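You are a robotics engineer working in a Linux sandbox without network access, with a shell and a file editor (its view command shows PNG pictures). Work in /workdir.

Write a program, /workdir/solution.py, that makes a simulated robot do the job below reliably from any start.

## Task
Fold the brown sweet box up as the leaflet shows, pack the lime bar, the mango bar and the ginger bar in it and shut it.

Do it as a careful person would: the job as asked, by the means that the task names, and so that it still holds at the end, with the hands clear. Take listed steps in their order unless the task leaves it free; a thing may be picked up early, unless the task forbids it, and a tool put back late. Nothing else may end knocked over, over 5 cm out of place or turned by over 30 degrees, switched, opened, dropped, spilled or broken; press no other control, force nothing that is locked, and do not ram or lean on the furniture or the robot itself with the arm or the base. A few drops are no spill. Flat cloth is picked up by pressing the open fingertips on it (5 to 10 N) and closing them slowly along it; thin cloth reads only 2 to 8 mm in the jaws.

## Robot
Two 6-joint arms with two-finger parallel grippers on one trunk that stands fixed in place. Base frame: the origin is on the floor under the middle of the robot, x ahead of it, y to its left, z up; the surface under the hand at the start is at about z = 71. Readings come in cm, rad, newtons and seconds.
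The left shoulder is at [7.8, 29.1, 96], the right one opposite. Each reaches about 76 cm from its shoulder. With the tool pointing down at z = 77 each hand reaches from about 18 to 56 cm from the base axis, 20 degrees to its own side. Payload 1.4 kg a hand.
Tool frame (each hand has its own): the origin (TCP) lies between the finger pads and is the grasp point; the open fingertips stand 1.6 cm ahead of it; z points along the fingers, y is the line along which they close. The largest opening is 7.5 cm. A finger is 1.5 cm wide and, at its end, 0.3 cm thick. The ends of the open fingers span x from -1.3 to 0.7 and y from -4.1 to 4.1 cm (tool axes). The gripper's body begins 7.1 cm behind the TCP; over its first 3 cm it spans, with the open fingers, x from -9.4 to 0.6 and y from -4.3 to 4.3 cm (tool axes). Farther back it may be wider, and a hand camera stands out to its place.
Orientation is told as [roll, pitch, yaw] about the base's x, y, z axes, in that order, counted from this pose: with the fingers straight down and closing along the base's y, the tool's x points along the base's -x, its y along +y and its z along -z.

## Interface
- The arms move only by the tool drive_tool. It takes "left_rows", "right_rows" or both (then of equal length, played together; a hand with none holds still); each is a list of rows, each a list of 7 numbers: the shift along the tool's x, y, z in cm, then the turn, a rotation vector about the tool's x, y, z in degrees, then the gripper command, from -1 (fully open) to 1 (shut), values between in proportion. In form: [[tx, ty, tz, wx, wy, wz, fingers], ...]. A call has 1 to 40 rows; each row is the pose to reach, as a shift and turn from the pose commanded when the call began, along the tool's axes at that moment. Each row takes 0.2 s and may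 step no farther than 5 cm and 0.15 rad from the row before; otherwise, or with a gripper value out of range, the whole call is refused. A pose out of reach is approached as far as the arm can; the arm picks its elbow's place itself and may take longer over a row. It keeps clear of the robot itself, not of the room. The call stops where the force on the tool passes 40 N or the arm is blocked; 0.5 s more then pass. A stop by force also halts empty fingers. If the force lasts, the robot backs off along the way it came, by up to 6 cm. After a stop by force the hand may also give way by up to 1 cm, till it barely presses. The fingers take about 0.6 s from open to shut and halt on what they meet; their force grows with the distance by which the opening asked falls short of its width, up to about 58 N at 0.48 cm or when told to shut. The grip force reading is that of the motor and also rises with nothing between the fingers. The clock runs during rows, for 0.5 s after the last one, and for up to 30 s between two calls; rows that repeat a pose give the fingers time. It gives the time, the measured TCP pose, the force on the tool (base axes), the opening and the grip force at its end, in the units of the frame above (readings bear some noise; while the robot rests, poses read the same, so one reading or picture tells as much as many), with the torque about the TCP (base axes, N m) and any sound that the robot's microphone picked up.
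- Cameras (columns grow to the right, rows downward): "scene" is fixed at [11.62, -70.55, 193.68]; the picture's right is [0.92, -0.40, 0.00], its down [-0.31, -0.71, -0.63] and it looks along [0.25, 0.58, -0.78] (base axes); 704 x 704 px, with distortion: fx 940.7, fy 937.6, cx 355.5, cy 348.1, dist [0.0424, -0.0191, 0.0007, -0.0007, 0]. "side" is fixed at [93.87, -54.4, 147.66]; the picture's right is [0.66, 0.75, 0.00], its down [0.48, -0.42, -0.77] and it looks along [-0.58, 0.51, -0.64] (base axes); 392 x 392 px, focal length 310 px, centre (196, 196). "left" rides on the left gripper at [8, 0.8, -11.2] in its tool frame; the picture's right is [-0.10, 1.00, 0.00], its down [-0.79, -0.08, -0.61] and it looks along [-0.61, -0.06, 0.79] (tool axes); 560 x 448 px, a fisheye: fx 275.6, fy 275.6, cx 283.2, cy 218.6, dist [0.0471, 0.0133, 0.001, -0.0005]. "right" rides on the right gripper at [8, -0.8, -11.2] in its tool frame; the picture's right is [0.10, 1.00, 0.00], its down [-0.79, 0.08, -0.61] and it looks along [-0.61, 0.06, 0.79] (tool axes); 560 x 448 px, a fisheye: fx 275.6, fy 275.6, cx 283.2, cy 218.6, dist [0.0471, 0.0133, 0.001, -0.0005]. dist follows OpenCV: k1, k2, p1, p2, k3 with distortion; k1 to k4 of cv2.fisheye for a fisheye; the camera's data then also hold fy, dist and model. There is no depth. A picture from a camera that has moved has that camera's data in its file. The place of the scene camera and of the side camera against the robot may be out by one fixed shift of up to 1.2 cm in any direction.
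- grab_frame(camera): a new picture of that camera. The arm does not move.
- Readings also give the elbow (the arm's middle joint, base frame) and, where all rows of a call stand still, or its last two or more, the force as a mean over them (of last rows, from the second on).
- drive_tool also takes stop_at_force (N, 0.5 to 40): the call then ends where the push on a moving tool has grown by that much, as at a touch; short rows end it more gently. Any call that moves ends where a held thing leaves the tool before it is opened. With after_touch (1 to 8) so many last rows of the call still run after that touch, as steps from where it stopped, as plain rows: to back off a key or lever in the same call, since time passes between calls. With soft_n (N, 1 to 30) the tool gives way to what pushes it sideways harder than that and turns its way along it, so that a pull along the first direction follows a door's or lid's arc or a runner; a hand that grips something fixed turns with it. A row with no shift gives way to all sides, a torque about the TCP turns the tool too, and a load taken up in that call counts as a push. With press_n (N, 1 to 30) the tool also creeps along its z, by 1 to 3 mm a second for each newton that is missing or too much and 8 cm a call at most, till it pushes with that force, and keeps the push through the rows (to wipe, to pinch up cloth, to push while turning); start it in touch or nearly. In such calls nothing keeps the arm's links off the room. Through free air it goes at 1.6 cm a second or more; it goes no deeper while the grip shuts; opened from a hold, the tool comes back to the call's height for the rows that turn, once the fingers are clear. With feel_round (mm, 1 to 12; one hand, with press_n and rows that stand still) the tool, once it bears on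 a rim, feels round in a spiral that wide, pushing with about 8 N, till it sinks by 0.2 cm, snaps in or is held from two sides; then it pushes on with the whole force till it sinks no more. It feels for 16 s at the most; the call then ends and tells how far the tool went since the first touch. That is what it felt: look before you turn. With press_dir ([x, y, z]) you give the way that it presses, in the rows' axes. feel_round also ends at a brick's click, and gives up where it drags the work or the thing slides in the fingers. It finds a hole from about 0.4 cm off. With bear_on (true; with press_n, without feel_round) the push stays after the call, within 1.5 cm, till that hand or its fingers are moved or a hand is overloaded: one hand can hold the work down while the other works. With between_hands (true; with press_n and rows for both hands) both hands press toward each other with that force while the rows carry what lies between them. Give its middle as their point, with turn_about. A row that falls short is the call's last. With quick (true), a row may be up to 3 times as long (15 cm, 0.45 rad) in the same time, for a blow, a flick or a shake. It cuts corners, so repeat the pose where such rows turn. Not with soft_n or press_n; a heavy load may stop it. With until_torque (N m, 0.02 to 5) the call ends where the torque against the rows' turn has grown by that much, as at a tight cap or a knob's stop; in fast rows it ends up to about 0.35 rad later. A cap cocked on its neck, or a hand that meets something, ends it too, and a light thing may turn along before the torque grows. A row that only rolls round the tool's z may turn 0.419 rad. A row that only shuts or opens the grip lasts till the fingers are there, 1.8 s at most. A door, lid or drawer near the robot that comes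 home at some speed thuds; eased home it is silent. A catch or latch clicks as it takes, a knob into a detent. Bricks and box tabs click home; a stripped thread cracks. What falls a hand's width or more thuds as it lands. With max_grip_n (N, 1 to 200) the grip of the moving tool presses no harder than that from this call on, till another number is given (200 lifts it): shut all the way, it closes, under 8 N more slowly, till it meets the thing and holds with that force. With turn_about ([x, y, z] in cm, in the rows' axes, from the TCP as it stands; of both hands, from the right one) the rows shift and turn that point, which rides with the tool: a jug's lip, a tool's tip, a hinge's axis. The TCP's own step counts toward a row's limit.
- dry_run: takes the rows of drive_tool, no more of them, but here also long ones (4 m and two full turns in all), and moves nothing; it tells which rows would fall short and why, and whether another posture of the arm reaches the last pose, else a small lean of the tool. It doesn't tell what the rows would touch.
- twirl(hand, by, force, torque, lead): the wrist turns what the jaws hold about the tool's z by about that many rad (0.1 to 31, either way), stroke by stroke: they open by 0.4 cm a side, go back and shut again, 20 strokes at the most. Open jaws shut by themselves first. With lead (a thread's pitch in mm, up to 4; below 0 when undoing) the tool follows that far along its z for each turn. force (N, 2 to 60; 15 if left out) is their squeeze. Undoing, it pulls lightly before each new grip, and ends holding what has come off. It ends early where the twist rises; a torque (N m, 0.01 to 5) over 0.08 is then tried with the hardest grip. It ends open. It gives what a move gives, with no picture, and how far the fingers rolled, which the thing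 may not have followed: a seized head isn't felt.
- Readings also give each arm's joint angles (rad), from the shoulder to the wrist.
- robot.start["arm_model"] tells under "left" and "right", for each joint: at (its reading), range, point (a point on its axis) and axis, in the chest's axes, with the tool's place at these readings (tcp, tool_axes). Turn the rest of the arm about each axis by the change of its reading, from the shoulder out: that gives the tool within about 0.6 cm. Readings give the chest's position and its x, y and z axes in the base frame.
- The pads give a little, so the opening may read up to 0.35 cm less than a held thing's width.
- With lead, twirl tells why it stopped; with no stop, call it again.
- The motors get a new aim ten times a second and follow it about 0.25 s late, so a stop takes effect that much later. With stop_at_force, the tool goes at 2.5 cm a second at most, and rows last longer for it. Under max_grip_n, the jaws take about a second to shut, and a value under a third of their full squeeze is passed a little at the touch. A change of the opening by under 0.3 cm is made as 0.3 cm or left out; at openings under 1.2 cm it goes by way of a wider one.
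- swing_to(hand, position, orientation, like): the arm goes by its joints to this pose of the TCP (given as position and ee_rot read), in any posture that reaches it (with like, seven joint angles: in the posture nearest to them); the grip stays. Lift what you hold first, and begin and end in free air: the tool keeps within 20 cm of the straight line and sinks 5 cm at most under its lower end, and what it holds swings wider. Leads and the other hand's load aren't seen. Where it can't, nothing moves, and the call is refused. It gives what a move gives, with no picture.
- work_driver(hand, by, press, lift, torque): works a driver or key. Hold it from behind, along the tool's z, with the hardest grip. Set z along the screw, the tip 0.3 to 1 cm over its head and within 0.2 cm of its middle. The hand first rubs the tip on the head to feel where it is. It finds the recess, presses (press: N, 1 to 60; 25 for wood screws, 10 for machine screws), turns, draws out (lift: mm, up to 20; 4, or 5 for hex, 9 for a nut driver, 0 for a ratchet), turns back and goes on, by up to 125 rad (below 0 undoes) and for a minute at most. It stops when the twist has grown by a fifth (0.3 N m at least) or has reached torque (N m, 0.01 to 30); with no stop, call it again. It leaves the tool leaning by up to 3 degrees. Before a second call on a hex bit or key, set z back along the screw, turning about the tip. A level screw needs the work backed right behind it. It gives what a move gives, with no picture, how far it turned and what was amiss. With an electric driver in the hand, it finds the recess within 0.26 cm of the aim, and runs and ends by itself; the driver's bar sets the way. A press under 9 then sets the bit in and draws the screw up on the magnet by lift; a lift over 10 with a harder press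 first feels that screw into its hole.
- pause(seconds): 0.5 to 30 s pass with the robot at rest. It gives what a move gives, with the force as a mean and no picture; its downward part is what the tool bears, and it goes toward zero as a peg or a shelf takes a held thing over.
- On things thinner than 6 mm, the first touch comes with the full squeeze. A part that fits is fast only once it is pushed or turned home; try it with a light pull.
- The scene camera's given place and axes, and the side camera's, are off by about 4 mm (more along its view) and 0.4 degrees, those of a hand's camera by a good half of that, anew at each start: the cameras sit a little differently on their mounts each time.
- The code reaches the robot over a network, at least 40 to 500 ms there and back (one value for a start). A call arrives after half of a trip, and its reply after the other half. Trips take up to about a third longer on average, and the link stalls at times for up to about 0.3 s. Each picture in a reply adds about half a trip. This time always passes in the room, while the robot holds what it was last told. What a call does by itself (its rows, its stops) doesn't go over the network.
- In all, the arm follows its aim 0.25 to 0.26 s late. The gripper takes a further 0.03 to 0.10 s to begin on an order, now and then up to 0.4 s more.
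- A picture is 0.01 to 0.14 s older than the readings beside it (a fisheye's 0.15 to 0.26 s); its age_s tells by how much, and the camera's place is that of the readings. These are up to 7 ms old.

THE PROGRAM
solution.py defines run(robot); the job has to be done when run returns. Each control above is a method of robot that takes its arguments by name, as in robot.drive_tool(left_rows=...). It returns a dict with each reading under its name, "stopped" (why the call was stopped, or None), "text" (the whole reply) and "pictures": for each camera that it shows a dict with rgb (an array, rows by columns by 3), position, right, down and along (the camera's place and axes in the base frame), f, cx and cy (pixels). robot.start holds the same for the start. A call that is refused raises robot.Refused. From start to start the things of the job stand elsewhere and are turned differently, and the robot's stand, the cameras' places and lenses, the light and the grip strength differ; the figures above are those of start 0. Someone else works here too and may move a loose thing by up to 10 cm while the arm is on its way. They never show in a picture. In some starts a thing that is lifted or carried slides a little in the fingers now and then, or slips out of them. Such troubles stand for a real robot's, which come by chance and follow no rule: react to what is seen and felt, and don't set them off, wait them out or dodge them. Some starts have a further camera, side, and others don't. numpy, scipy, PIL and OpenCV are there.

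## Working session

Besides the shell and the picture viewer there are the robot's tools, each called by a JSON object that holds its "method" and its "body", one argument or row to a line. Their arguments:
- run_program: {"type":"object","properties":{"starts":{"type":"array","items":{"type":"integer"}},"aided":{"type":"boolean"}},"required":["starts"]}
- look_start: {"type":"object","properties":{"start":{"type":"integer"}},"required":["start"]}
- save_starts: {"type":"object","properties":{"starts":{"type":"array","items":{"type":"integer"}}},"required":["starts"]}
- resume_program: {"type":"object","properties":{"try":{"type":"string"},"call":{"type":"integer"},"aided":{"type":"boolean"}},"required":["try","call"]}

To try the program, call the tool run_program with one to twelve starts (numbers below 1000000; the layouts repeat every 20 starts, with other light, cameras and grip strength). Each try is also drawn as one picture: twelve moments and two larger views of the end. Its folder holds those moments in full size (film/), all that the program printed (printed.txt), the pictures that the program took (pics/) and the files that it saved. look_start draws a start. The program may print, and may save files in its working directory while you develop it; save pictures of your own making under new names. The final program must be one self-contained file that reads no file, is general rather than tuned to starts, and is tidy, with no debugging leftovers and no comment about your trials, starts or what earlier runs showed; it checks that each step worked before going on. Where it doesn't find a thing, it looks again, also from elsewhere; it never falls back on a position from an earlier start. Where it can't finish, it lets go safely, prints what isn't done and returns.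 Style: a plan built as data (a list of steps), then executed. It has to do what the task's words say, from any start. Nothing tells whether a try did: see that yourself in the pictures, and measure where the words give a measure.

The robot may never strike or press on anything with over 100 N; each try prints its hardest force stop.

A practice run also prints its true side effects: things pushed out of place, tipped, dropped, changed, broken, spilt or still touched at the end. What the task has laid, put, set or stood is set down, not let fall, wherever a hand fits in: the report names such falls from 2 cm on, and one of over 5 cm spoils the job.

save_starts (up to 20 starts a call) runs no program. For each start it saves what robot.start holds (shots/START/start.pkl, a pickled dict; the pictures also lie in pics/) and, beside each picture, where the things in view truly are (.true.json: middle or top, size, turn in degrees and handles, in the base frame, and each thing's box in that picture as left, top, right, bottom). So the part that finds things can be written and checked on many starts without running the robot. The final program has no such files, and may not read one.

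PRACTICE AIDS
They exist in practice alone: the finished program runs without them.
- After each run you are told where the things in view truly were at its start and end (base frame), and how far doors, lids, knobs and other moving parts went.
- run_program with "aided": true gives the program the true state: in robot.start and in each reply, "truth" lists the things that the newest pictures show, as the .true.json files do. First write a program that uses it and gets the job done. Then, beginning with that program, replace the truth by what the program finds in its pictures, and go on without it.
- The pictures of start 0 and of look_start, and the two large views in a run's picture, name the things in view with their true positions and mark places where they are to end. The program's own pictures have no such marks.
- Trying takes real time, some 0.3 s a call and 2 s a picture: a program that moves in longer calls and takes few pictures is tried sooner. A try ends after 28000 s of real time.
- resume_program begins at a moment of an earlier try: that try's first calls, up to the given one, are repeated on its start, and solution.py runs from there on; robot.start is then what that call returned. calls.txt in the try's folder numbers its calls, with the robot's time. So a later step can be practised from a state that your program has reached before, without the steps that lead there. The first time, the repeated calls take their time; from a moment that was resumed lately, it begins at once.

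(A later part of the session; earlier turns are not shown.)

```bash
cd /workdir; ls dev runs; wc -l dev/*.py
```

```text
dev:
e1.py
e2.py
e3.py
e4.py
e5.py
e6.py
e7.py
kin.py
mk.sh
model.py
sheet.py
t1.py
t2.py
t3.py
util.py
vis0.py
xcal.py
xlib.py

runs:
002_start4
003_start14
004_start4
005_start1
006_start1
007_start1
008_start1
009_start16
010_start1
011_start1
   15 dev/e1.py
   26 dev/e2.py
   14 dev/e3.py
   16 dev/e4.py
   22 dev/e5.py
   25 dev/e6.py
   24 dev/e7.py
   34 dev/kin.py
    1 dev/model.py
   20 dev/sheet.py
   19 dev/t1.py
   22 dev/t2.py
   27 dev/t3.py
   31 dev/util.py
   56 dev/vis0.py
   74 dev/xcal.py
   64 dev/xlib.py
  490 total
```

```bash
cd /workdir; cat dev/xlib.py dev/vis0.py dev/xcal.py dev/model.py
```

```text
import numpy as np, json
from scipy.spatial.transform import Rotation as Rot
np.set_printoptions(precision=2,suppress=True,linewidth=160)
DOWN=np.diag([-1.,1.,-1.])
def rotv(v): return Rot.from_rotvec(v).as_matrix()
def logR(R): return Rot.from_matrix(R).as_rotvec()
def rpy2R(rpy): return Rot.from_euler('xyz',rpy).as_matrix()@DOWN
def R2rpy(R): return Rot.from_matrix(R@DOWN).as_euler('xyz')
def Rz(d): return rotv([0,0,np.radians(d)])
def Rx(d): return rotv([np.radians(d),0,0])
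def Ry(d): return rotv([0,np.radians(d),0])
def unit(v): v=np.array(v,float); return v/np.linalg.norm(v)
def frame(z,y):
    z=unit(z); y=np.array(y,float); y=unit(y-z*(y@z)); return np.column_stack([np.cross(y,z),y,z])
class X:
    def __init__(s,robot):
        s.r=robot; s.log=[]; s.st=dict(robot.start); s.cmd={}; s.g={}
        if 'left_position' not in s.st or 'right_position' not in s.st: s.st.update(robot.pause(seconds=0.5))
        for h in ('left','right'):
            s.cmd[h]=s.pose(h); s.g[h]=float(np.clip(1-2*s.st[h+'_finger_gap']/7.49,-1,1))
    def pose(s,h): return np.array(s.st[h+'_position'],float),rpy2R(s.st[h+'_ee_rot'])
    def F(s,h): return np.array(s.st[h+'_wrist_force'])
    def upd(s,r): s.st.update(r); return r
    def dense(s,h,way,v,w):
        p,R=s.cmd[h]; g=s.g[h]; out=[]
        for wp in way:
            p1=p if wp[0] is None else np.array(wp[0],float); R1=R if wp[1] is None else wp[1]; g1=wp[2] if len(wp)>2 else g
            rv=logR(R1@R.T); n=int(max(1,np.ceil(np.linalg.norm(p1-p)/v-1e-6),np.ceil(np.linalg.norm(rv)/w-1e-6)))
            for k in range(1,n+1): out.append((p+(p1-p)*k/n,rotv(rv*k/n)@R,g+(g1-g)*k/n))
            p,R,g=p1,R1,g1
        return out
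    def go(s,v=3.0,w=0.13,tag='',quiet=False,**kw):
        D={h:s.dense(h,kw.pop(h),v,w) for h in ('left','right') if h in kw}
        n=max(len(d) for d in D.values())
        for d in D.values(): d+= [d[-1]]*(n-len(d))
        for i in range(0,n,40):
            a={}
            for h,d in D.items():
                p0,R0=s.cmd[h]
                a[h+'_rows']=[[*map(float,R0.T@(p-p0)),*map(float,np.degrees(logR(R0.T@R))),float(g)] for p,R,g in d[i:i+40]]
            r=s.upd(s.r.drive_tool(**a,**kw))
            for h,d in D.items():
                p,R,g=d[i:i+40][-1]; s.g[h]=g
                s.log.append((h,tag,p,R,{k:v for k,v in r.items() if k.startswith(h)},r['stopped']))
                if any(k.startswith(h+' hand out') for k in r): s.cmd[h]=s.pose(h); continue
                s.cmd[h]=s.pose(h) if r['stopped'] or 'press_n' in kw else (p,R)
            if r['stopped']: break
        for h in ([] if quiet else D):
            p,R=s.pose(h); t=D[h][-1]
            print(f"{tag} {h[0]} p{p} e{p-t[0]} er{np.degrees(logR(R@t[1].T)).round(1)} F{s.F(h)} gap{s.st[h+'_finger_gap']}",r['stopped'] or '',*[f'{k}={r[k]}' for k in r if 'sound' in k or 'heard' in k])
        return r
    def dump(s):
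        import pickle; pickle.dump(s.log,open('log.pkl','wb'))
    def swing(s,h,p,R,**k):
        r=s.upd(s.r.swing_to(hand=h,position=list(map(float,p)),orientation=list(map(float,R2rpy(R))),**k)); s.cmd[h]=(np.array(p,float),R); return r
    def pic(s,*cams):
        out=[]
        for c in cams:
            r=s.r.grab_frame(camera=c); out.append(r['pictures'][c]); s.st['truth']=r.get('truth')
        return out
    def T(s): return {t['name'].replace('brown sweet box','').strip():t for t in s.st.get('truth') or []}
    def ang(s,tag=''):
        T=s.T(); b=T.get('',{})
        print('   ',tag,'box',b.get('centre'),b.get('yaw'),b.get('tilt'),{''.join(w[0] for w in n.split()):t['now'] for n,t in T.items() if abs(t.get('now',0))>0.5})
import cv2
from scipy import ndimage
def project(p,P):
    d=np.asarray(P,float)-p['position']
    x,y,z=d@p['right'],d@p['down'],d@p['along']
    fx=p['f'];fy=p.get('fy',fx); k=p.get('dist')
    if p.get('model')=='fisheye':
        r=np.hypot(x,y)+1e-9; t=np.arctan2(r,z); td=t*(1+k[0]*t**2+k[1]*t**4+k[2]*t**6+k[3]*t**8)
        u,v=x/r*td,y/r*td
    else:
        u,v=x/z,y/z
        if k is not None:
            r2=u*u+v*v; g=1+k[0]*r2+k[1]*r2**2+k[4]*r2**3
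            u,v=u*g+2*k[2]*u*v+k[3]*(r2+2*u*u),v*g+k[2]*(r2+2*v*v)+2*k[3]*u*v
    return np.stack([fx*u+p['cx'],fy*v+p['cy']],-1)
HALF=[(0,29.1),(6.1,29.1),(7.2,25.2),(7.75,25.2),(7.75,24.5),(11.65,23.0),(11.65,16.7),(10.7,14.9),(9.7,13.6),(8.7,12.75),(7.75,12.5),(7.75,11.85),(8.15,11.85),(8.15,6.9),(8.42,6.9),(8.42,12.2),(11.8,12.2),(12.7,10.3),(12.7,6.9),(12.88,6.9),
 (12.88,-6.9),(12.7,-6.9),(12.7,-11.0),(11.8,-13.0),(8.42,-13.0),(8.42,-6.9),(8.25,-6.9),(8.25,-12.0),(7.9,-12.0),(7.6,-17.2),(6.2,-17.2),(6.0,-17.55),(2.9,-17.55),(2.7,-17.2),(0,-17.2)]
OUT=np.array(HALF+[(-x,y) for x,y in HALF[-2:0:-1]])[::-1]
SLOTS=[np.array([(2.55,-6.85),(2.55,-6.4),(6.3,-6.4),(6.3,-6.85)]),np.array([(-6.3,-6.85),(-6.3,-6.4),(-2.55,-6.4),(-2.55,-6.85)])]
def samples(step=0.5):
    P=[];N=[];E=[];e=0
    for poly in [OUT]+SLOTS:
        for a,b in zip(poly,np.roll(poly,-1,0)):
            L=np.linalg.norm(b-a); e+=1
            if L<0.9: continue
            n=int(max(1,(L-0.4)/step)); t=(b-a)/L
            for s in (np.arange(n)+.5)/n*(L-0.4)+0.2: P.append([*(a+s*t),0.3]); N.append([t[1],-t[0],0]); E.append(e)
    return np.array(P),np.array(N),np.array(E)
def moved(p,d,pivot):
    R=rotv(d[3:]); q=dict(p); q['position']=pivot+R@(p['position']-pivot)+d[:3]
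    for k in ('right','down','along'): q[k]=R@p[k]
    return q
def fit_cam(p,c,yaw,pivot,d0=None,reach=(30,20,12,8,5,3,2,2)):
    P,N,E=samples(); B=Rz(yaw); P=P@B.T+c; N=N@B.T; Tn=np.cross([0,0,1],N)
    im=p['rgb'].astype(np.float32); f=np.log(cv2.GaussianBlur(im[...,0]+im[...,1]-0.5*im[...,2],(0,0),0.8).clip(3)+10)
    dark=cv2.dilate((cv2.GaussianBlur(im[...,0],(0,0),2)<0.33*np.percentile(im[...,0],90)).astype(np.uint8),np.ones((7,7),np.uint8))
    d=np.zeros(6) if d0 is None else d0.copy(); H,Wd=f.shape
    for r in reach:
        q=moved(p,d,pivot); u=project(q,P); t=project(q,P+0.05*Tn)-u; t/=np.linalg.norm(t,axis=1)[:,None]
        n=np.c_[t[:,1],-t[:,0]]; n*=np.sign(((project(q,P+0.05*N)-u)*n).sum(1))[:,None]
        s=np.arange(-r-1,r+1.01,0.5); pts=u[:,None]+s[None,:,None]*n[:,None]
        v=ndimage.map_coordinates(f,[pts[...,1],pts[...,0]],order=1,mode='nearest')
        dk=ndimage.map_coordinates(dark,[pts[...,1],pts[...,0]],order=0,mode='constant',cval=1)
        g=(v[:,:-4]-v[:,4:]); gw=g*(1-dk[:,2:-2]*(ndimage.map_coordinates(dark,[pts[...,1]-5*n[:,1:],pts[...,0]-5*n[:,:1]],order=0)[:,2:-2]))*np.exp(-0.5*(s[2:-2]/(r*0.9))**2); k=gw.argmax(1).clip(1,g.shape[1]-2); i=np.arange(len(k))
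        a,b,cc=g[i,k-1],g[i,k],g[i,k+1]; off=s[2:-2][k]+0.5*np.clip(0.5*(a-cc)/np.minimum(a-2*b+cc,-1e-6),-1,1)
        ok=(gw[i,k]>0.08)&(u[:,0]>3)&(u[:,0]<Wd-4)&(u[:,1]>3)&(u[:,1]<H-4)
        tgt=u+off[:,None]*n
        for it in range(4):
            res=lambda d:((project(moved(p,d,pivot),P)-tgt)*n).sum(1)
            r0=res(d); J=np.stack([(res(d+1e-4*e)-r0)/1e-4 for e in np.eye(6)],1)
            w=ok/(1+(r0/max(0.6,r/4))**2)**2/max(1,r/4)**2
            L=np.diag([1/1.0**2]*3+[1/0.08**2]*3)*3
            d-=np.linalg.solve(J.T@(J*w[:,None])+L,J.T@(w*r0)+L@d)
    r0=res(d); good=ok&(np.abs(r0)<1.2)
    scale=np.abs(((project(q,P+0.05*N)-u)*n).sum(1))/0.05
    return d,good,r0,moved(p,d,pivot),P,E,scale,ok
def axis_rot(a,t):
    K=np.array([[0,-a[2],a[1]],[a[2],0,-a[0]],[-a[1],a[0],0]])
    return np.eye(3)+np.sin(t)*K+(1-np.cos(t))*K@K
class Arm:
    def __init__(s,start,hand):
        m=start['arm_model'][hand]; k=[0,1,3,4,5,6]
        C=np.array(start['chest axes']).T; c=np.array(start['chest position'])
        s.at=np.array(m['at'])[k]; s.rng=np.array(m['range'])[k]
        s.pt=np.array(m['point'])[k]@C.T+c; s.ax=np.array(m['axis'])[k]@C.T
        s.ax/=np.linalg.norm(s.ax,axis=1)[:,None]
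        s.p0=C@np.array(m['tcp'])+c
        R=C@np.array(m['tool_axes']).T; u,_,v=np.linalg.svd(R); s.R0=u@v
        s.x=np.zeros(24); s.sig=np.r_[[0.06]*6,[.25]*3+[.005]*3,[0.004]*6,[.15]*3+[.004]*3]; s.C=np.diag(s.sig**2)
    def chain(s,q):
        R=np.eye(3);t=np.zeros(3);P=[];A=[]
        for i in range(6):
            P.append(R@s.pt[i]+t);A.append(R@s.ax[i])
            Q=axis_rot(s.ax[i],q[i]-s.at[i]); t=t+R@(s.pt[i]-Q@s.pt[i]); R=R@Q
        return R@s.p0+t,R@s.R0,np.array(P),np.array(A)
    def ik(s,p,R,q0=None,it=60):
        q=(s.at if q0 is None else q0).copy()
        for _ in range(it):
            pp,RR,P,A=s.chain(q)
            e=np.r_[p-pp,20*logR(R@RR.T)]
            if np.abs(e).max()<0.005: break
            J=np.vstack([np.cross(A,pp-P).T,20*A.T])
            d=np.linalg.solve(J.T@J+1.0*np.eye(6),J.T@e); d*=min(1,0.4/np.abs(d).max())
            q=np.clip(q+d,s.rng[:,0],s.rng[:,1])
        return q,np.linalg.norm(e)
    def jac(s,q):
        p,R,P,A=s.chain(q); J=np.vstack([np.cross(A,p-P).T,A.T])
        coms=[(P[1]+P[2])/2,(P[2]+P[3])/2,(P[3]+P[4])/2,(P[4]+P[5])/2,P[5]+0.3*(p-P[5])]; m=[1.47,0.98,0.47,0.40,0.7]
        tau=np.array([sum(mm*np.cross(c-P[j],[0,0,-0.0981])@A[j] for k,(c,mm) in enumerate(zip(coms,m)) if k+1>=j) for j in range(6)])
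        M=np.zeros((6,6)); M[:3,:3]=R; M[3:,3:]=R; M[:3,3:]=np.cross(R.T,-R@[8,0,-11.2]).T
        return np.hstack([J,M,J*tau,np.eye(6)])
    def err(s,q,mount=False):
        x=s.x.copy()
        if not mount: x[6:12]=0
        return s.jac(q)@x
def tool(az,tilt,roll): return Rz(az)@Ry(-tilt)@DOWN@Rz(roll)
KP=np.array([80,80,80,10,10,10.])
class Y(X):
    def __init__(s,robot,model):
        X.__init__(s,robot); s.arm={h:Arm(model,h) for h in ('left','right')}; s.box()
    def q(s,h): return np.array(s.st[h+'_joint angles'])[[0,1,3,4,5,6]]
    def box(s):
        if '' in s.T(): b=s.T()['']; s.c=np.array([*b['centre'][:2],73.0]); s.yaw=b['yaw']; s.B=Rz(s.yaw)
    def W(s,*p): return s.c+s.B@np.array(p,float)
    def cal(s,h):
        p=s.pic(h)[0]; s.box(); a=s.arm[h]; q=s.q(h); H=a.jac(q)
        a.x[18:]=0; a.C[18:]=0; a.C[:,18:]=0; a.C[18:,18:]=np.diag(a.sig[18:]**2)
        d,good,r0,*_=fit_cam(p,s.c,s.yaw,s.pose(h)[0],H@a.x,reach=(30,20,12,8,5,3,2,2) if a.C[0,0]>0.003 else (12,8,5,3,2,2))
        if good.sum()>70:
            K=a.C@H.T@np.linalg.inv(H@a.C@H.T+np.diag([.05**2]*3+[.002**2]*3)); inn=d-H@a.x; a.x+=K@inn; a.C-=K@H@a.C
            print('cal',h,good.sum(),'inn',inn[:3],np.degrees(inn[3:]).round(1))
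        else: print('cal failed',good.sum())
    def true(s,h):
        p,R=s.pose(h); d=s.arm[h].err(s.q(h)); return p+d[:3],rotv(d[3:])@R
    def toread(s,h,p,R,F=None):
        a=s.arm[h]; q,e=a.ik(p,R,s.q(h)); d=a.err(np.clip(q-a.x[:6],a.rng[:,0],a.rng[:,1])); pr,Rr=p-d[:3],rotv(-d[3:])@R
        q,e=a.ik(pr,Rr,q)
        if e>0.1: print('  !! out of reach',h,p,round(e,1),q)
        if F is not None:
            pp,RR,P,A=a.chain(q); J=np.vstack([np.cross(A,pp+1.6*RR[:,2]-P).T,A.T]); pr,Rr=a.chain(q+0.01*(J[:3].T@(s.B@np.array(F,float)))/KP)[:2]
        return pr,Rr
    def mv(s,tag='',**kw):
        for h in ('left','right'):
            if h in kw: kw[h]=[(*s.toread(h,np.array(p,float)-1.6*R[:,2],R,*F),1-2*g/7.5) for p,R,g,*F in kw[h]]
        r=s.go(tag=tag,quiet=True,**kw)
        for h in ('left','right'):
            if h in kw:
                p,R=s.true(h); e=s.pose(h)[0]-kw[h][-1][0]
                print(tag,h[0],'tip',s.B.T@(p+1.6*R[:,2]-s.c),'e',s.B.T@e,'F',(s.B.T@s.F(h)).round(1),'gap',s.st[h+'_finger_gap'],s.st[h+'_gripper_force'],r['stopped'] or '',[f'{k}={r[k]}' for k in r if not k.startswith(('left_','right_','chest')) and k not in ('stopped','text','time_s','truth','pictures') and 'allow' not in k and 'stop' not in k] or '')
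        return r
MODEL={'arm_model': {'left': {'at': [0.36408, 0.36198, 0.0, 1.54462, 1.22819, 1.56155, 0.36442], 'range': [[-2.58309, 3.01942], [-1.53589, 2.05949], [0.0, 0.0], [0.03491, 3.05433], [-1.53589, 1.53589], [0.03491, 3.10669], [-2.05949, 2.05949]], 'point': [[6.0, 30.0, -4.09], [7.87, 29.29, 0.0], [7.87, 29.29, 0.0], [16.6, 25.96, 24.69], [40.07, 17.02, 22.28], [43.81, 15.6, 14.91], [40.13, 16.96, 11.35]], 'axis': [[0.0, 0.0, -1.0], [0.356, 0.9345, 0.0], [0.0, 0.0, 0.0], [0.356, 0.9345, 0.0], [0.356, 0.9345, 0.0], [0.9345, -0.356, 0.0068], [-0.0031, 0.011, 0.9999]], 'slides': [False, False, False, False, False, False, False], 'tcp': [35.77, 16.82, -1.76], 'tool_axes': [[-1.0, -0.0004, -0.0031], [-0.0003, 0.9999, -0.011], [0.0031, -0.011, -0.9999]]}, 'right': {'at': [0.41068, 0.43127, 0.0, 1.44758, 1.25489, 1.56661, 0.4112], 'range': [[-2.58309, 3.01942], [-1.53589, 2.05949], [0.0, 0.0], [0.03491, 3.05433], [-1.53589, 1.53589], [0.03491, 3.10669], [-2.05949, 2.05949]], 'point': [[6.0, -30.0, -4.09], [7.83, -29.2, 0.0], [7.83, -29.2, 0.0], [17.95, -24.79, 23.98], [41.02, -14.75, 22.27], [44.7, -13.15, 14.9], [41.1, -14.7, 11.34]], 'axis': [[0.0, 0.0, 1.0], [-0.3992, 0.9169, 0.0], [0.0, 0.0, 0.0], [-0.3992, 0.9169, 0.0], [-0.3992, 0.9169, 0.0], [-0.9168, -0.3992, -0.0078], [0.0055, 0.007, -1.0]], 'slides': [False, False, False, False, False, False, False], 'tcp': [36.77, -14.61, -1.78], 'tool_axes': [[-1.0, 0.0005, -0.0055], [0.0005, 1.0, 0.007], [0.0055, 0.007, -1.0]]}}, 'chest axes': [[1.0, -0.0002, 0.0], [0.0002, 1.0, 0.0], [0.0, 0.0, 1.0]], 'chest position': [0.02, -0.02, 96.0]}
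```

View /workdir/start0/pics/000_scene.png

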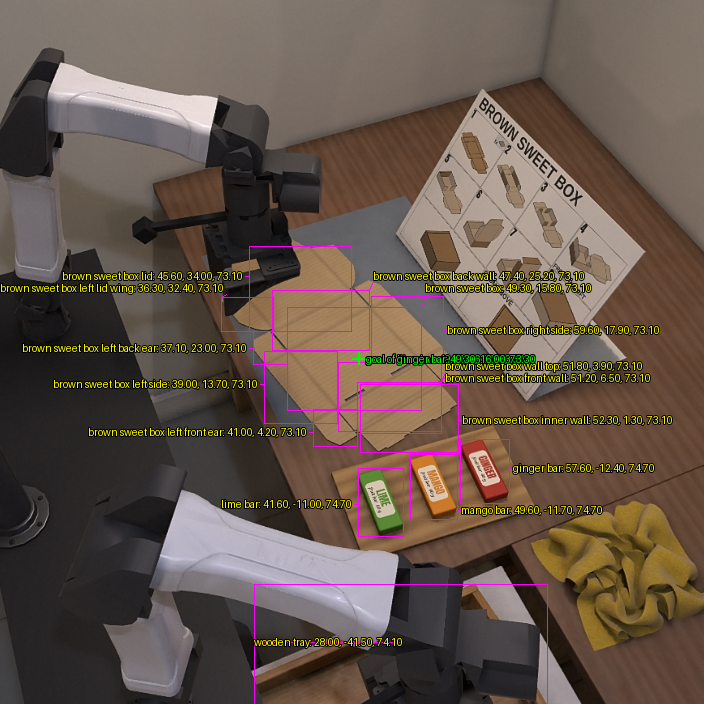

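View /workdir/v/leaflet.png

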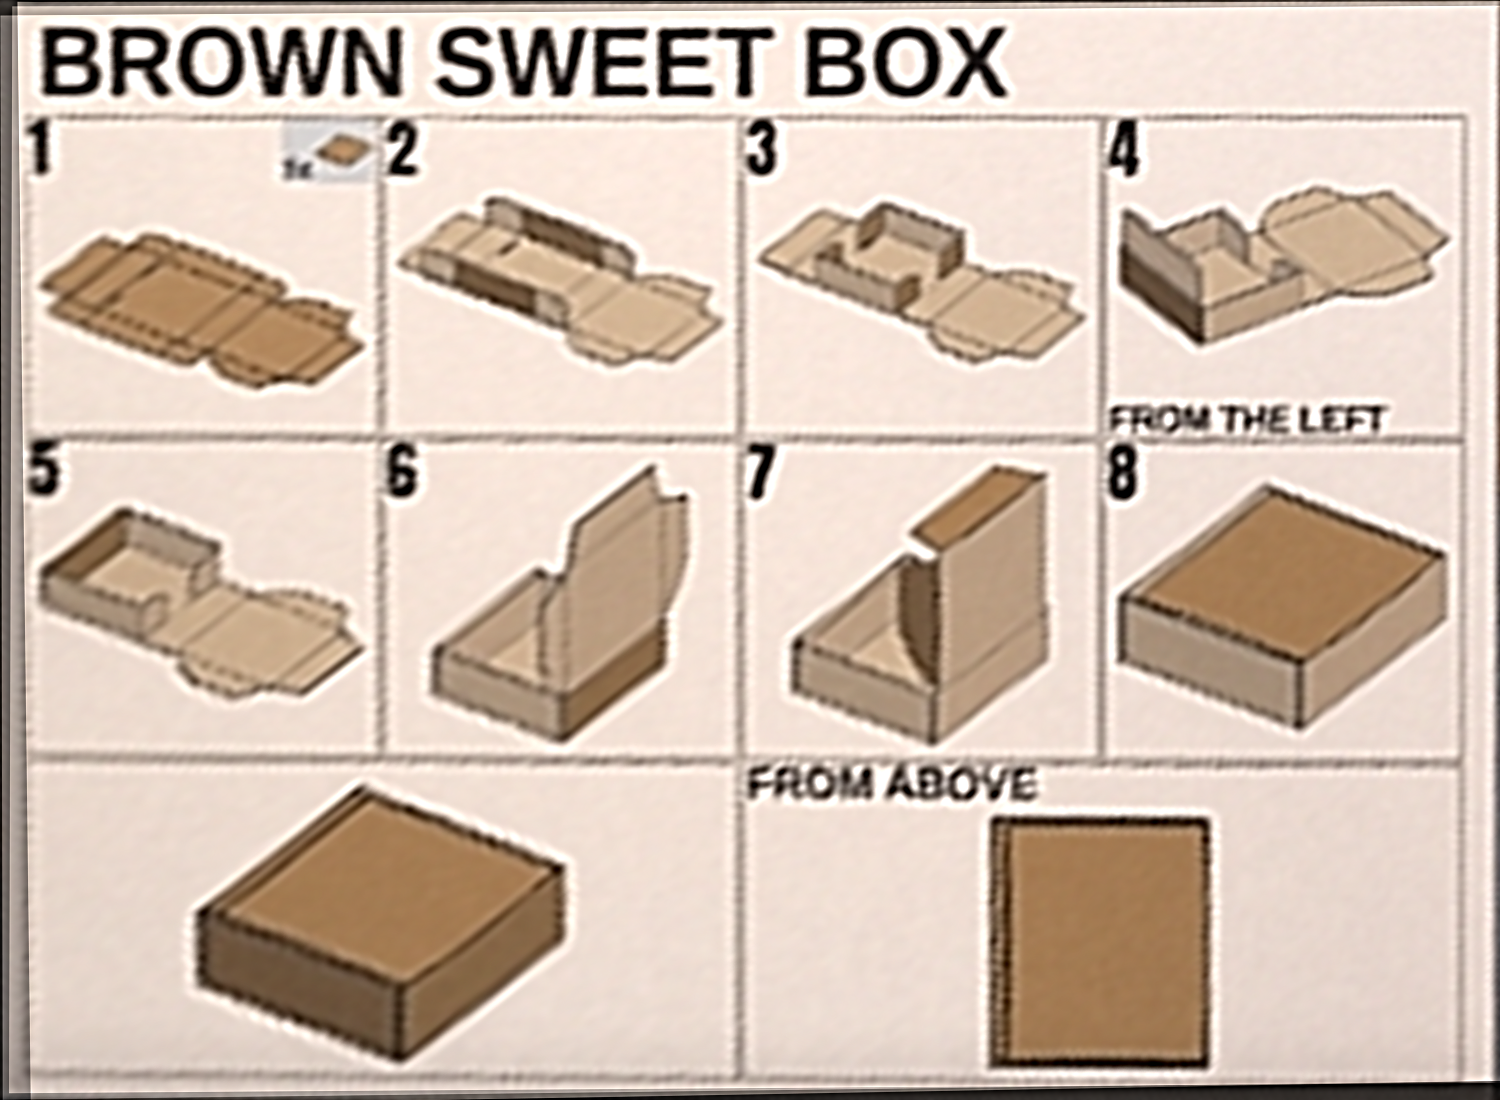

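```bash
cd /workdir; cat dev/e7.py; cat runs/011_start1/printed.txt | head -60; cat runs/011_start1/calls.txt | head -50; cat dev/util.py dev/sheet.py
```

```text
def run(robot):
    x=Y(robot,MODEL); W=x.W
    x.cal('left'); R=x.B@tool(0,0,0)
    x.mv(left=[(W(-2,3,12),R,0)]); x.cal('left')
    x.mv(left=[(W(0,0,1.5),R,0)]); x.cal('left')
    x.mv('press',left=[(W(0,0,0.3),R,0,(0,0,-6))],v=1)
    x.mv('drag',left=[(W(-5.5,-2,0.3),R,0,(-3,-1,-6))],v=1)
    x.mv('relax',left=[(W(-5.5,-2,0.3),R,0,(0,0,-3))],v=1)
    x.mv('up',left=[(W(-5.5,-2,8),R,0)]); x.cal('left'); x.ang(); B=x.B
    t=np.radians(45); Rl=B@frame([np.sin(t),0,-np.cos(t)],[np.cos(t),0,np.sin(t)]); y=2
    L=lambda a,z:(W(a,y,z),Rl,0)
    x.mv(left=[L(-15,8)]); x.cal('left')
    x.mv(right=[([38,0,92],tool(45,20,0),0)]); x.cal('right')
    Rr=tool(45,35,0)
    x.mv(right=[(W(3,-5,7),Rr,0)]); x.cal('right')
    x.mv(right=[(W(3,-5,1.5),Rr,0)],left=[L(-15,1)]); x.cal('right'); x.cal('left')
    x.mv('hold',right=[(W(3,-5,0.3),Rr,0,(0,0,-6))],left=[L(-15,-1.7)],v=1); x.pic('right','left'); x.ang()
    x.mv('in',left=[L(-12.2,-1.4)],v=0.5); x.pic('left'); x.ang()
    arc=lambda a,r=3.9:L(-8.15-r*np.cos(np.radians(a)),r*np.sin(np.radians(a)))
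    for a0,a1 in ((0,30),(10,60),(30,90),(50,120),(70,150),(90,170)):
        x.mv('arc',left=[arc(a) for a in range(a0,a1+1,10)]+[arc(a1)]*2); x.pic('left'); x.ang(str(a1))
        x.mv('back',left=[arc(a) for a in range(a1,a0-21,-10)]); x.pic('left'); x.ang('free')
    x.pic('scene')
    robot.pause(seconds=15); x.pic('left'); x.ang('later'); x.dump()
cal left 269 inn [ 0.23  0.52 -0.  ] [0.7 4.  2.5]
 l tip [-1.8   2.81 12.1 ] e [ 0.16 -0.18  0.11] F [ 5.7 -0.1  1.2] gap 0.0 43.5  
cal left 288 inn [ 0.38 -0.49  0.75] [-0.3  0.2 -0.2]
 l tip [-0.1   0.03  1.58] e [-0.1   0.06  0.07] F [-4.2  0.4  1.1] gap 0.0 43.2  
cal left 196 inn [0.29 0.16 0.36] [-0.1  0.4  0.2]
press l tip [-0.3   0.23  0.13] e [0.56 0.08 1.51] F [-1.9  0.8  5.7] gap 0.0 43.4  
drag l tip [-6.04 -2.05  0.18] e [ 2.77 -0.    1.33] F [4.9 0.9 6.5] gap 0.0 44.0  
relax l tip [-5.77 -1.87  0.25] e [0.13 0.03 0.59] F [ 2.5 -0.2  1.2] gap 0.0 43.7  
up l tip [-5.69 -1.9   7.75] e [-0.18  0.11 -0.27] F [ 0.8 -0.6 -0.7] gap 0.0 43.2  
cal left 237 inn [0.   0.25 0.04] [ 0.1  0.2 -0.1]
     box [44.5, 17.5, 73.2] -9.0 0 {}
  !! out of reach left [28.88 22.   82.13] 1.9 [ 0.82 -0.17  3.05 -0.54  2.02 -1.11]
 l tip [-14.95   2.05   8.05] e [ 0.17 -0.01 -0.03] F [-1.2  1.1  0.4] gap 0.0 43.3  ['left hand out of reach, approached as far as the arm can=row 14 (row 14: joint 3 at its end (1 is at the shoulder); short by 0.3 cm and 0.017 rad)']
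cal left 189 inn [ 0.38  1.63 -0.6 ] [-0.9 -0.3 -1.3]
 r tip [ -3.69 -18.5   19.2 ] e [-0.01 -0.2   0.2 ] F [2.1 1.1 1.2] gap 0.0 39.1  
cal right 267 inn [ 0.48 -1.32 -1.  ] [-2.5  3.8  0.8]
 r tip [ 2.99 -4.96  7.13] e [-0.05 -0.01  0.12] F [-3.1 -5.2  0.1] gap 0.0 38.8  
cal right 257 inn [0.05 0.43 0.47] [0.3 0.2 0.5]
 l tip [-14.56   1.93   3.15] e [0.   0.24 1.79] F [ 1.3  0.8 -2.8] gap 0.0 43.3  ["left hand out of reach, approached as far as the arm can=row 2 (row 2: the arm would meet the robot's body; short by 1.5 cm and 0.017 rad)"]
 r tip [ 2.8  -4.86  1.68] e [-0.19  0.12  0.17] F [-1.7 -2.8  1.8] gap 0.0 39.3  ["left hand out of reach, approached as far as the arm can=row 2 (row 2: the arm would meet the robot's body; short by 1.5 cm and 0.017 rad)"]
cal right 205 inn [0.03 0.25 0.19] [0.1 0.2 0.5]
cal failed 21
  !! out of reach left [28.88 22.   72.43] 0.8 [ 0.82  0.9   3.   -1.54  2.03 -1.1 ]
hold l tip [-14.79   1.05   3.26] e [-0.67 -0.36  4.56] F [-0.4 -0.8  0.6] gap 0.0 43.1  ["left hand out of reach, approached as far as the arm can=row 1 (row 1: the arm would meet the robot's body; short by 1.0 cm and 0.0 rad)"]
hold r tip [ 2.52 -5.13  1.23] e [1.54 2.8  4.88] F [-0.3  0.4  0.7] gap 0.0 38.4  ["left hand out of reach, approached as far as the arm can=row 1 (row 1: the arm would meet the robot's body; short by 1.0 cm and 0.0 rad)"]
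     box [44.5, 17.5, 73.2] -9.0 0 {}
in l tip [-14.86   1.18   2.98] e [-3.22 -0.52  3.85] F [-0.7  0.5  0.1] gap 0.0 43.7  ["left hand out of reach, approached as far as the arm can=row 2 (row 2: the arm would meet the robot's body; short by 0.8 cm and 0.0 rad)"]
     box [44.5, 17.5, 73.2] -9.0 0 {}
arc l tip [-12.58   1.48   1.48] e [-0.95 -0.65 -0.46] F [-1.5  0.1  1.7] gap 0.0 43.7  ["left hand out of reach, approached as far as the arm can=row 2 (row 2: the arm would meet the robot's body; short by 1.6 cm and 0.0 rad)"]
    30 box [44.5, 17.5, 73.2] -9.0 0 {}
back l tip [-12.43   2.39   0.08] e [-0.72  0.48  1.29] F [-0.   0.3  1.6] gap 0.0 43.8  ["left hand out of reach, approached as far as the arm can=row 4 (row 4: the arm would meet the robot's body; short by 0.4 cm and 0.0 rad)"]
    free box [44.5, 17.5, 73.2] -9.0 0 {}
arc l tip [-10.33   2.01   3.19] e [-0.13  0.   -0.17] F [-0.5 -1.1  0.7] gap 0.0 43.9  
    60 box [44.5, 17.5, 73.2] -9.0 0 {}
back l tip [-12.21   2.     0.22] e [-0.31  0.09  0.83] F [0.2 0.3 1.3] gap 0.0 43.5  ["left hand out of reach, approached as far as the arm can=row 7 (row 7: the arm would meet the robot's body; short by 0.3 cm and 0.0 rad)"]
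    free box [44.5, 17.5, 73.2] -9.0 0 {}
arc l tip [-8.27  1.93  3.91] e [-0.05 -0.08 -0.01] F [-0.3 -1.  -0.9] gap 0.0 43.1  
    90 box [44.5, 17.5, 73.2] -9.0 0 {}
back l tip [-11.89   1.96   0.76] e [ 0.1  -0.05  0.07] F [ 0.4 -0.1  3.2] gap 0.0 43.9  
    free box [44.5, 17.5, 73.2] -9.0 0 {}
arc l tip [-6.07  1.91  3.58] e [ 0.17 -0.08  0.19] F [-0.9 -0.1  1.5] gap 0.0 43.5  
    120 box [44.5, 17.5, 73.2] -9.0 0 {}
back l tip [-11.49   1.94   1.99] e [ 0.05 -0.06  0.02] F [ 0.5 -0.1  1.9] gap 0.0 44.0  
    free box [44.5, 17.5, 73.2] -9.0 0 {}
arc l tip [-4.83  1.97  2.02] e [ 0.01 -0.03  0.07] F [-1.2 -0.5 -2.2] gap 0.0 43.4  
    150 box [44.5, 17.5, 73.2] -9.0 0 {}
back l tip [-10.58   1.98   2.95] e [ 0.11 -0.04 -0.06] F [0.1 0.4 0.1] gap 0.0 43.6  
    free box [44.5, 17.5, 73.2] -9.0 0 {}
arc l tip [-4.39  1.9   0.76] e [-0.02 -0.1   0.05] F [-0.7 -0.1  0.3] gap 0.0 43.6  
    170 box [44.5, 17.5, 73.2] -9.0 0 {}
back l tip [-9.37  1.95  3.8 ] e [ 0.14 -0.06  0.1 ] F [1.6 0.8 3.2] gap 0.0 43.8  
    free box [44.5, 17.5, 73.2] -9.0 0 {}
    later box [44.5, 17.5, 73.2] -9.0 0 {}
1 0.1 s grab_frame
2 2.0 s drive_tool
3 2.1 s grab_frame
4 3.6 s drive_tool
5 3.8 s grab_frame
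6 5.3 s drive_tool
7 7.7 s drive_tool
8 9.2 s drive_tool
9 10.4 s drive_tool
10 10.5 s grab_frame
11 14.1 s drive_tool
12 14.2 s grab_frame
13 16.3 s drive_tool
14 16.4 s grab_frame
15 18.6 s drive_tool
16 18.7 s grab_frame
17 19.9 s drive_tool
18 20.0 s grab_frame
19 20.3 s grab_frame
20 21.2 s drive_tool
21 21.3 s grab_frame
22 21.5 s grab_frame
23 22.6 s drive_tool
24 22.7 s grab_frame
25 23.9 s drive_tool
26 23.9 s grab_frame
27 25.4 s drive_tool
28 25.6 s grab_frame
29 27.9 s drive_tool
30 28.0 s grab_frame
31 30.1 s drive_tool
32 30.2 s grab_frame
33 32.8 s drive_tool
34 32.9 s grab_frame
35 35.4 s drive_tool
36 35.5 s grab_frame
37 38.2 s drive_tool
38 38.3 s grab_frame
39 41.0 s drive_tool
40 41.1 s grab_frame
41 44.0 s drive_tool
42 44.1 s grab_frame
43 47.1 s drive_tool
44 47.2 s grab_frame
45 50.1 s drive_tool
46 50.2 s grab_frame
47 53.1 s drive_tool
48 53.2 s grab_frame
49 53.4 s grab_frame
50 69.1 s pause
import json,glob,pickle,numpy as np,cv2
from PIL import Image
def load_start(i): return pickle.load(open(f'/workdir/shots/{i}/start.pkl','rb'))
def truth(i):
    T={}
    for f in glob.glob(f'/workdir/shots/{i}/pics/*.true.json'):
        for t in json.load(open(f))['things']: T[t['name']]=t
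    return T
def load_pic(path):
    p=json.load(open(path[:-4]+'.json')); p['rgb']=np.array(Image.open(path).convert('RGB'))
    for k in ('position','right','down','along'): p[k]=np.array(p[k],float)
    return p
def project(p,P):
    P=np.asarray(P,float); d=P-p['position']
    x,y,z=d@p['right'],d@p['down'],d@p['along']
    fx=p['f'];fy=p.get('fy',fx); m=p.get('model'); k=p.get('dist')
    if m=='fisheye':
        r=np.hypot(x,y)+1e-9; t=np.arctan2(r,z); td=t*(1+k[0]*t**2+k[1]*t**4+k[2]*t**6+k[3]*t**8)
        u,v=x/r*td,y/r*td
    else:
        u,v=x/z,y/z
        if k is not None:
            r2=u*u+v*v; g=1+k[0]*r2+k[1]*r2**2+k[4]*r2**3
            u,v=u*g+2*k[2]*u*v+k[3]*(r2+2*u*u),v*g+k[2]*(r2+2*v*v)+2*k[3]*u*v
    return np.stack([fx*u+p['cx'],fy*v+p['cy']],-1)
def ortho(p,c,yaw,xr,yr,z,s=20,interp=cv2.INTER_CUBIC):
    xs=np.arange(xr[0],xr[1],1/s); ys=np.arange(yr[1],yr[0],-1/s)
    X,Y=np.meshgrid(xs,ys); a=np.radians(yaw)
    P=np.stack([c[0]+np.cos(a)*X-np.sin(a)*Y,c[1]+np.sin(a)*X+np.cos(a)*Y,np.full_like(X,z)],-1)
    uv=project(p,P).astype(np.float32)
    return cv2.remap(p['rgb'],uv[...,0],uv[...,1],interp)
import sys; sys.path.insert(0,'/workdir/dev')
from util import *
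import argparse
ap=argparse.ArgumentParser(); ap.add_argument('run'); ap.add_argument('cam'); ap.add_argument('-c',default='46,16,76'); ap.add_argument('-r',type=float,default=22)
ap.add_argument('-s',type=int,default=380); ap.add_argument('-n',type=int,default=4); ap.add_argument('-i',default=':'); ap.add_argument('-o',default='/workdir/v/a.png')
a=ap.parse_args()
d=sorted(glob.glob(f'/workdir/runs/{a.run}*'))[-1]
fs=sorted((f for c in a.cam.split(',') for f in glob.glob(f'{d}/pics/*_{c}.png')),key=lambda f:int(f.split('/')[-1].split('_')[0]))
fs=eval(f'fs[{a.i}]') if ':' in a.i else [fs[int(k)] for k in a.i.split(',')]
out=[]
for f in fs:
    p=load_pic(f); im=p['rgb']
    if p.get('model')!='fisheye':
        c=np.array(eval(a.c),float); u=project(p,c).astype(int); r=int(a.r*p['f']/np.linalg.norm(c-p['position']))
        im=np.pad(im,((400,400),(400,400),(0,0)))[u[1]+400-r:u[1]+400+r,u[0]+400-r:u[0]+400+r]
    else: im=np.pad(im[:400],((0,0),(0,0),(0,0)))[:,80:480] if a.r<50 else np.pad(im,((56,56),(0,0),(0,0)))
    im=cv2.resize((255*np.clip(im/np.percentile(im,99.5),0,1)**0.8).astype(np.uint8),(a.s,a.s),interpolation=cv2.INTER_CUBIC)
    cv2.putText(im,f.split('/')[-1][:-4],(3,14),0,0.5,(255,255,0),1); out.append(im)
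while len(out)%a.n: out.append(out[0]*0)
Image.fromarray(np.vstack([np.hstack(out[i:i+a.n]) for i in range(0,len(out),a.n)])).save(a.o); print(len(fs))
```

```bash
cd /workdir; ls runs/011_start1 runs/011_start1/* | head -60; cat shots/1/*scene*.true.json 2>/dev/null | head -c 3000; ls shots/1 shots/1/pics
```

```text
runs/011_start1/calls.txt
runs/011_start1/film.png
runs/011_start1/log.pkl
runs/011_start1/printed.txt
runs/011_start1/solution.py

runs/011_start1:
calls.txt
film
film.png
log.pkl
pics
printed.txt
solution.py

runs/011_start1/film:
00_0s.png
01_5s.png
02_10s.png
03_16s.png
04_21s.png
05_28s.png
06_41s.png
07_47s.png
08_53s.png
09_53s.png
10_69s.png
11_69s.png

runs/011_start1/pics:
000_left.json
000_left.png
000_right.json
000_right.png
000_scene.json
000_scene.png
000_side.json
000_side.png
001_left.json
001_left.png
003_left.json
003_left.png
005_left.json
005_left.png
012_left.json
012_left.png
014_left.json
014_left.png
017_right.json
017_right.png
019_right.json
019_right.png
021_right.json
021_right.png
022_left.json
022_left.png
024_right.json
024_right.png
026_left.json
026_left.png
shots/1:
pics
start.pkl

shots/1/pics:
000_left.json
000_left.png
000_left.true.json
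000_right.json
000_right.png
000_right.true.json
000_scene.json
000_scene.png
000_scene.true.json
000_side.json
000_side.png
000_side.true.json
```

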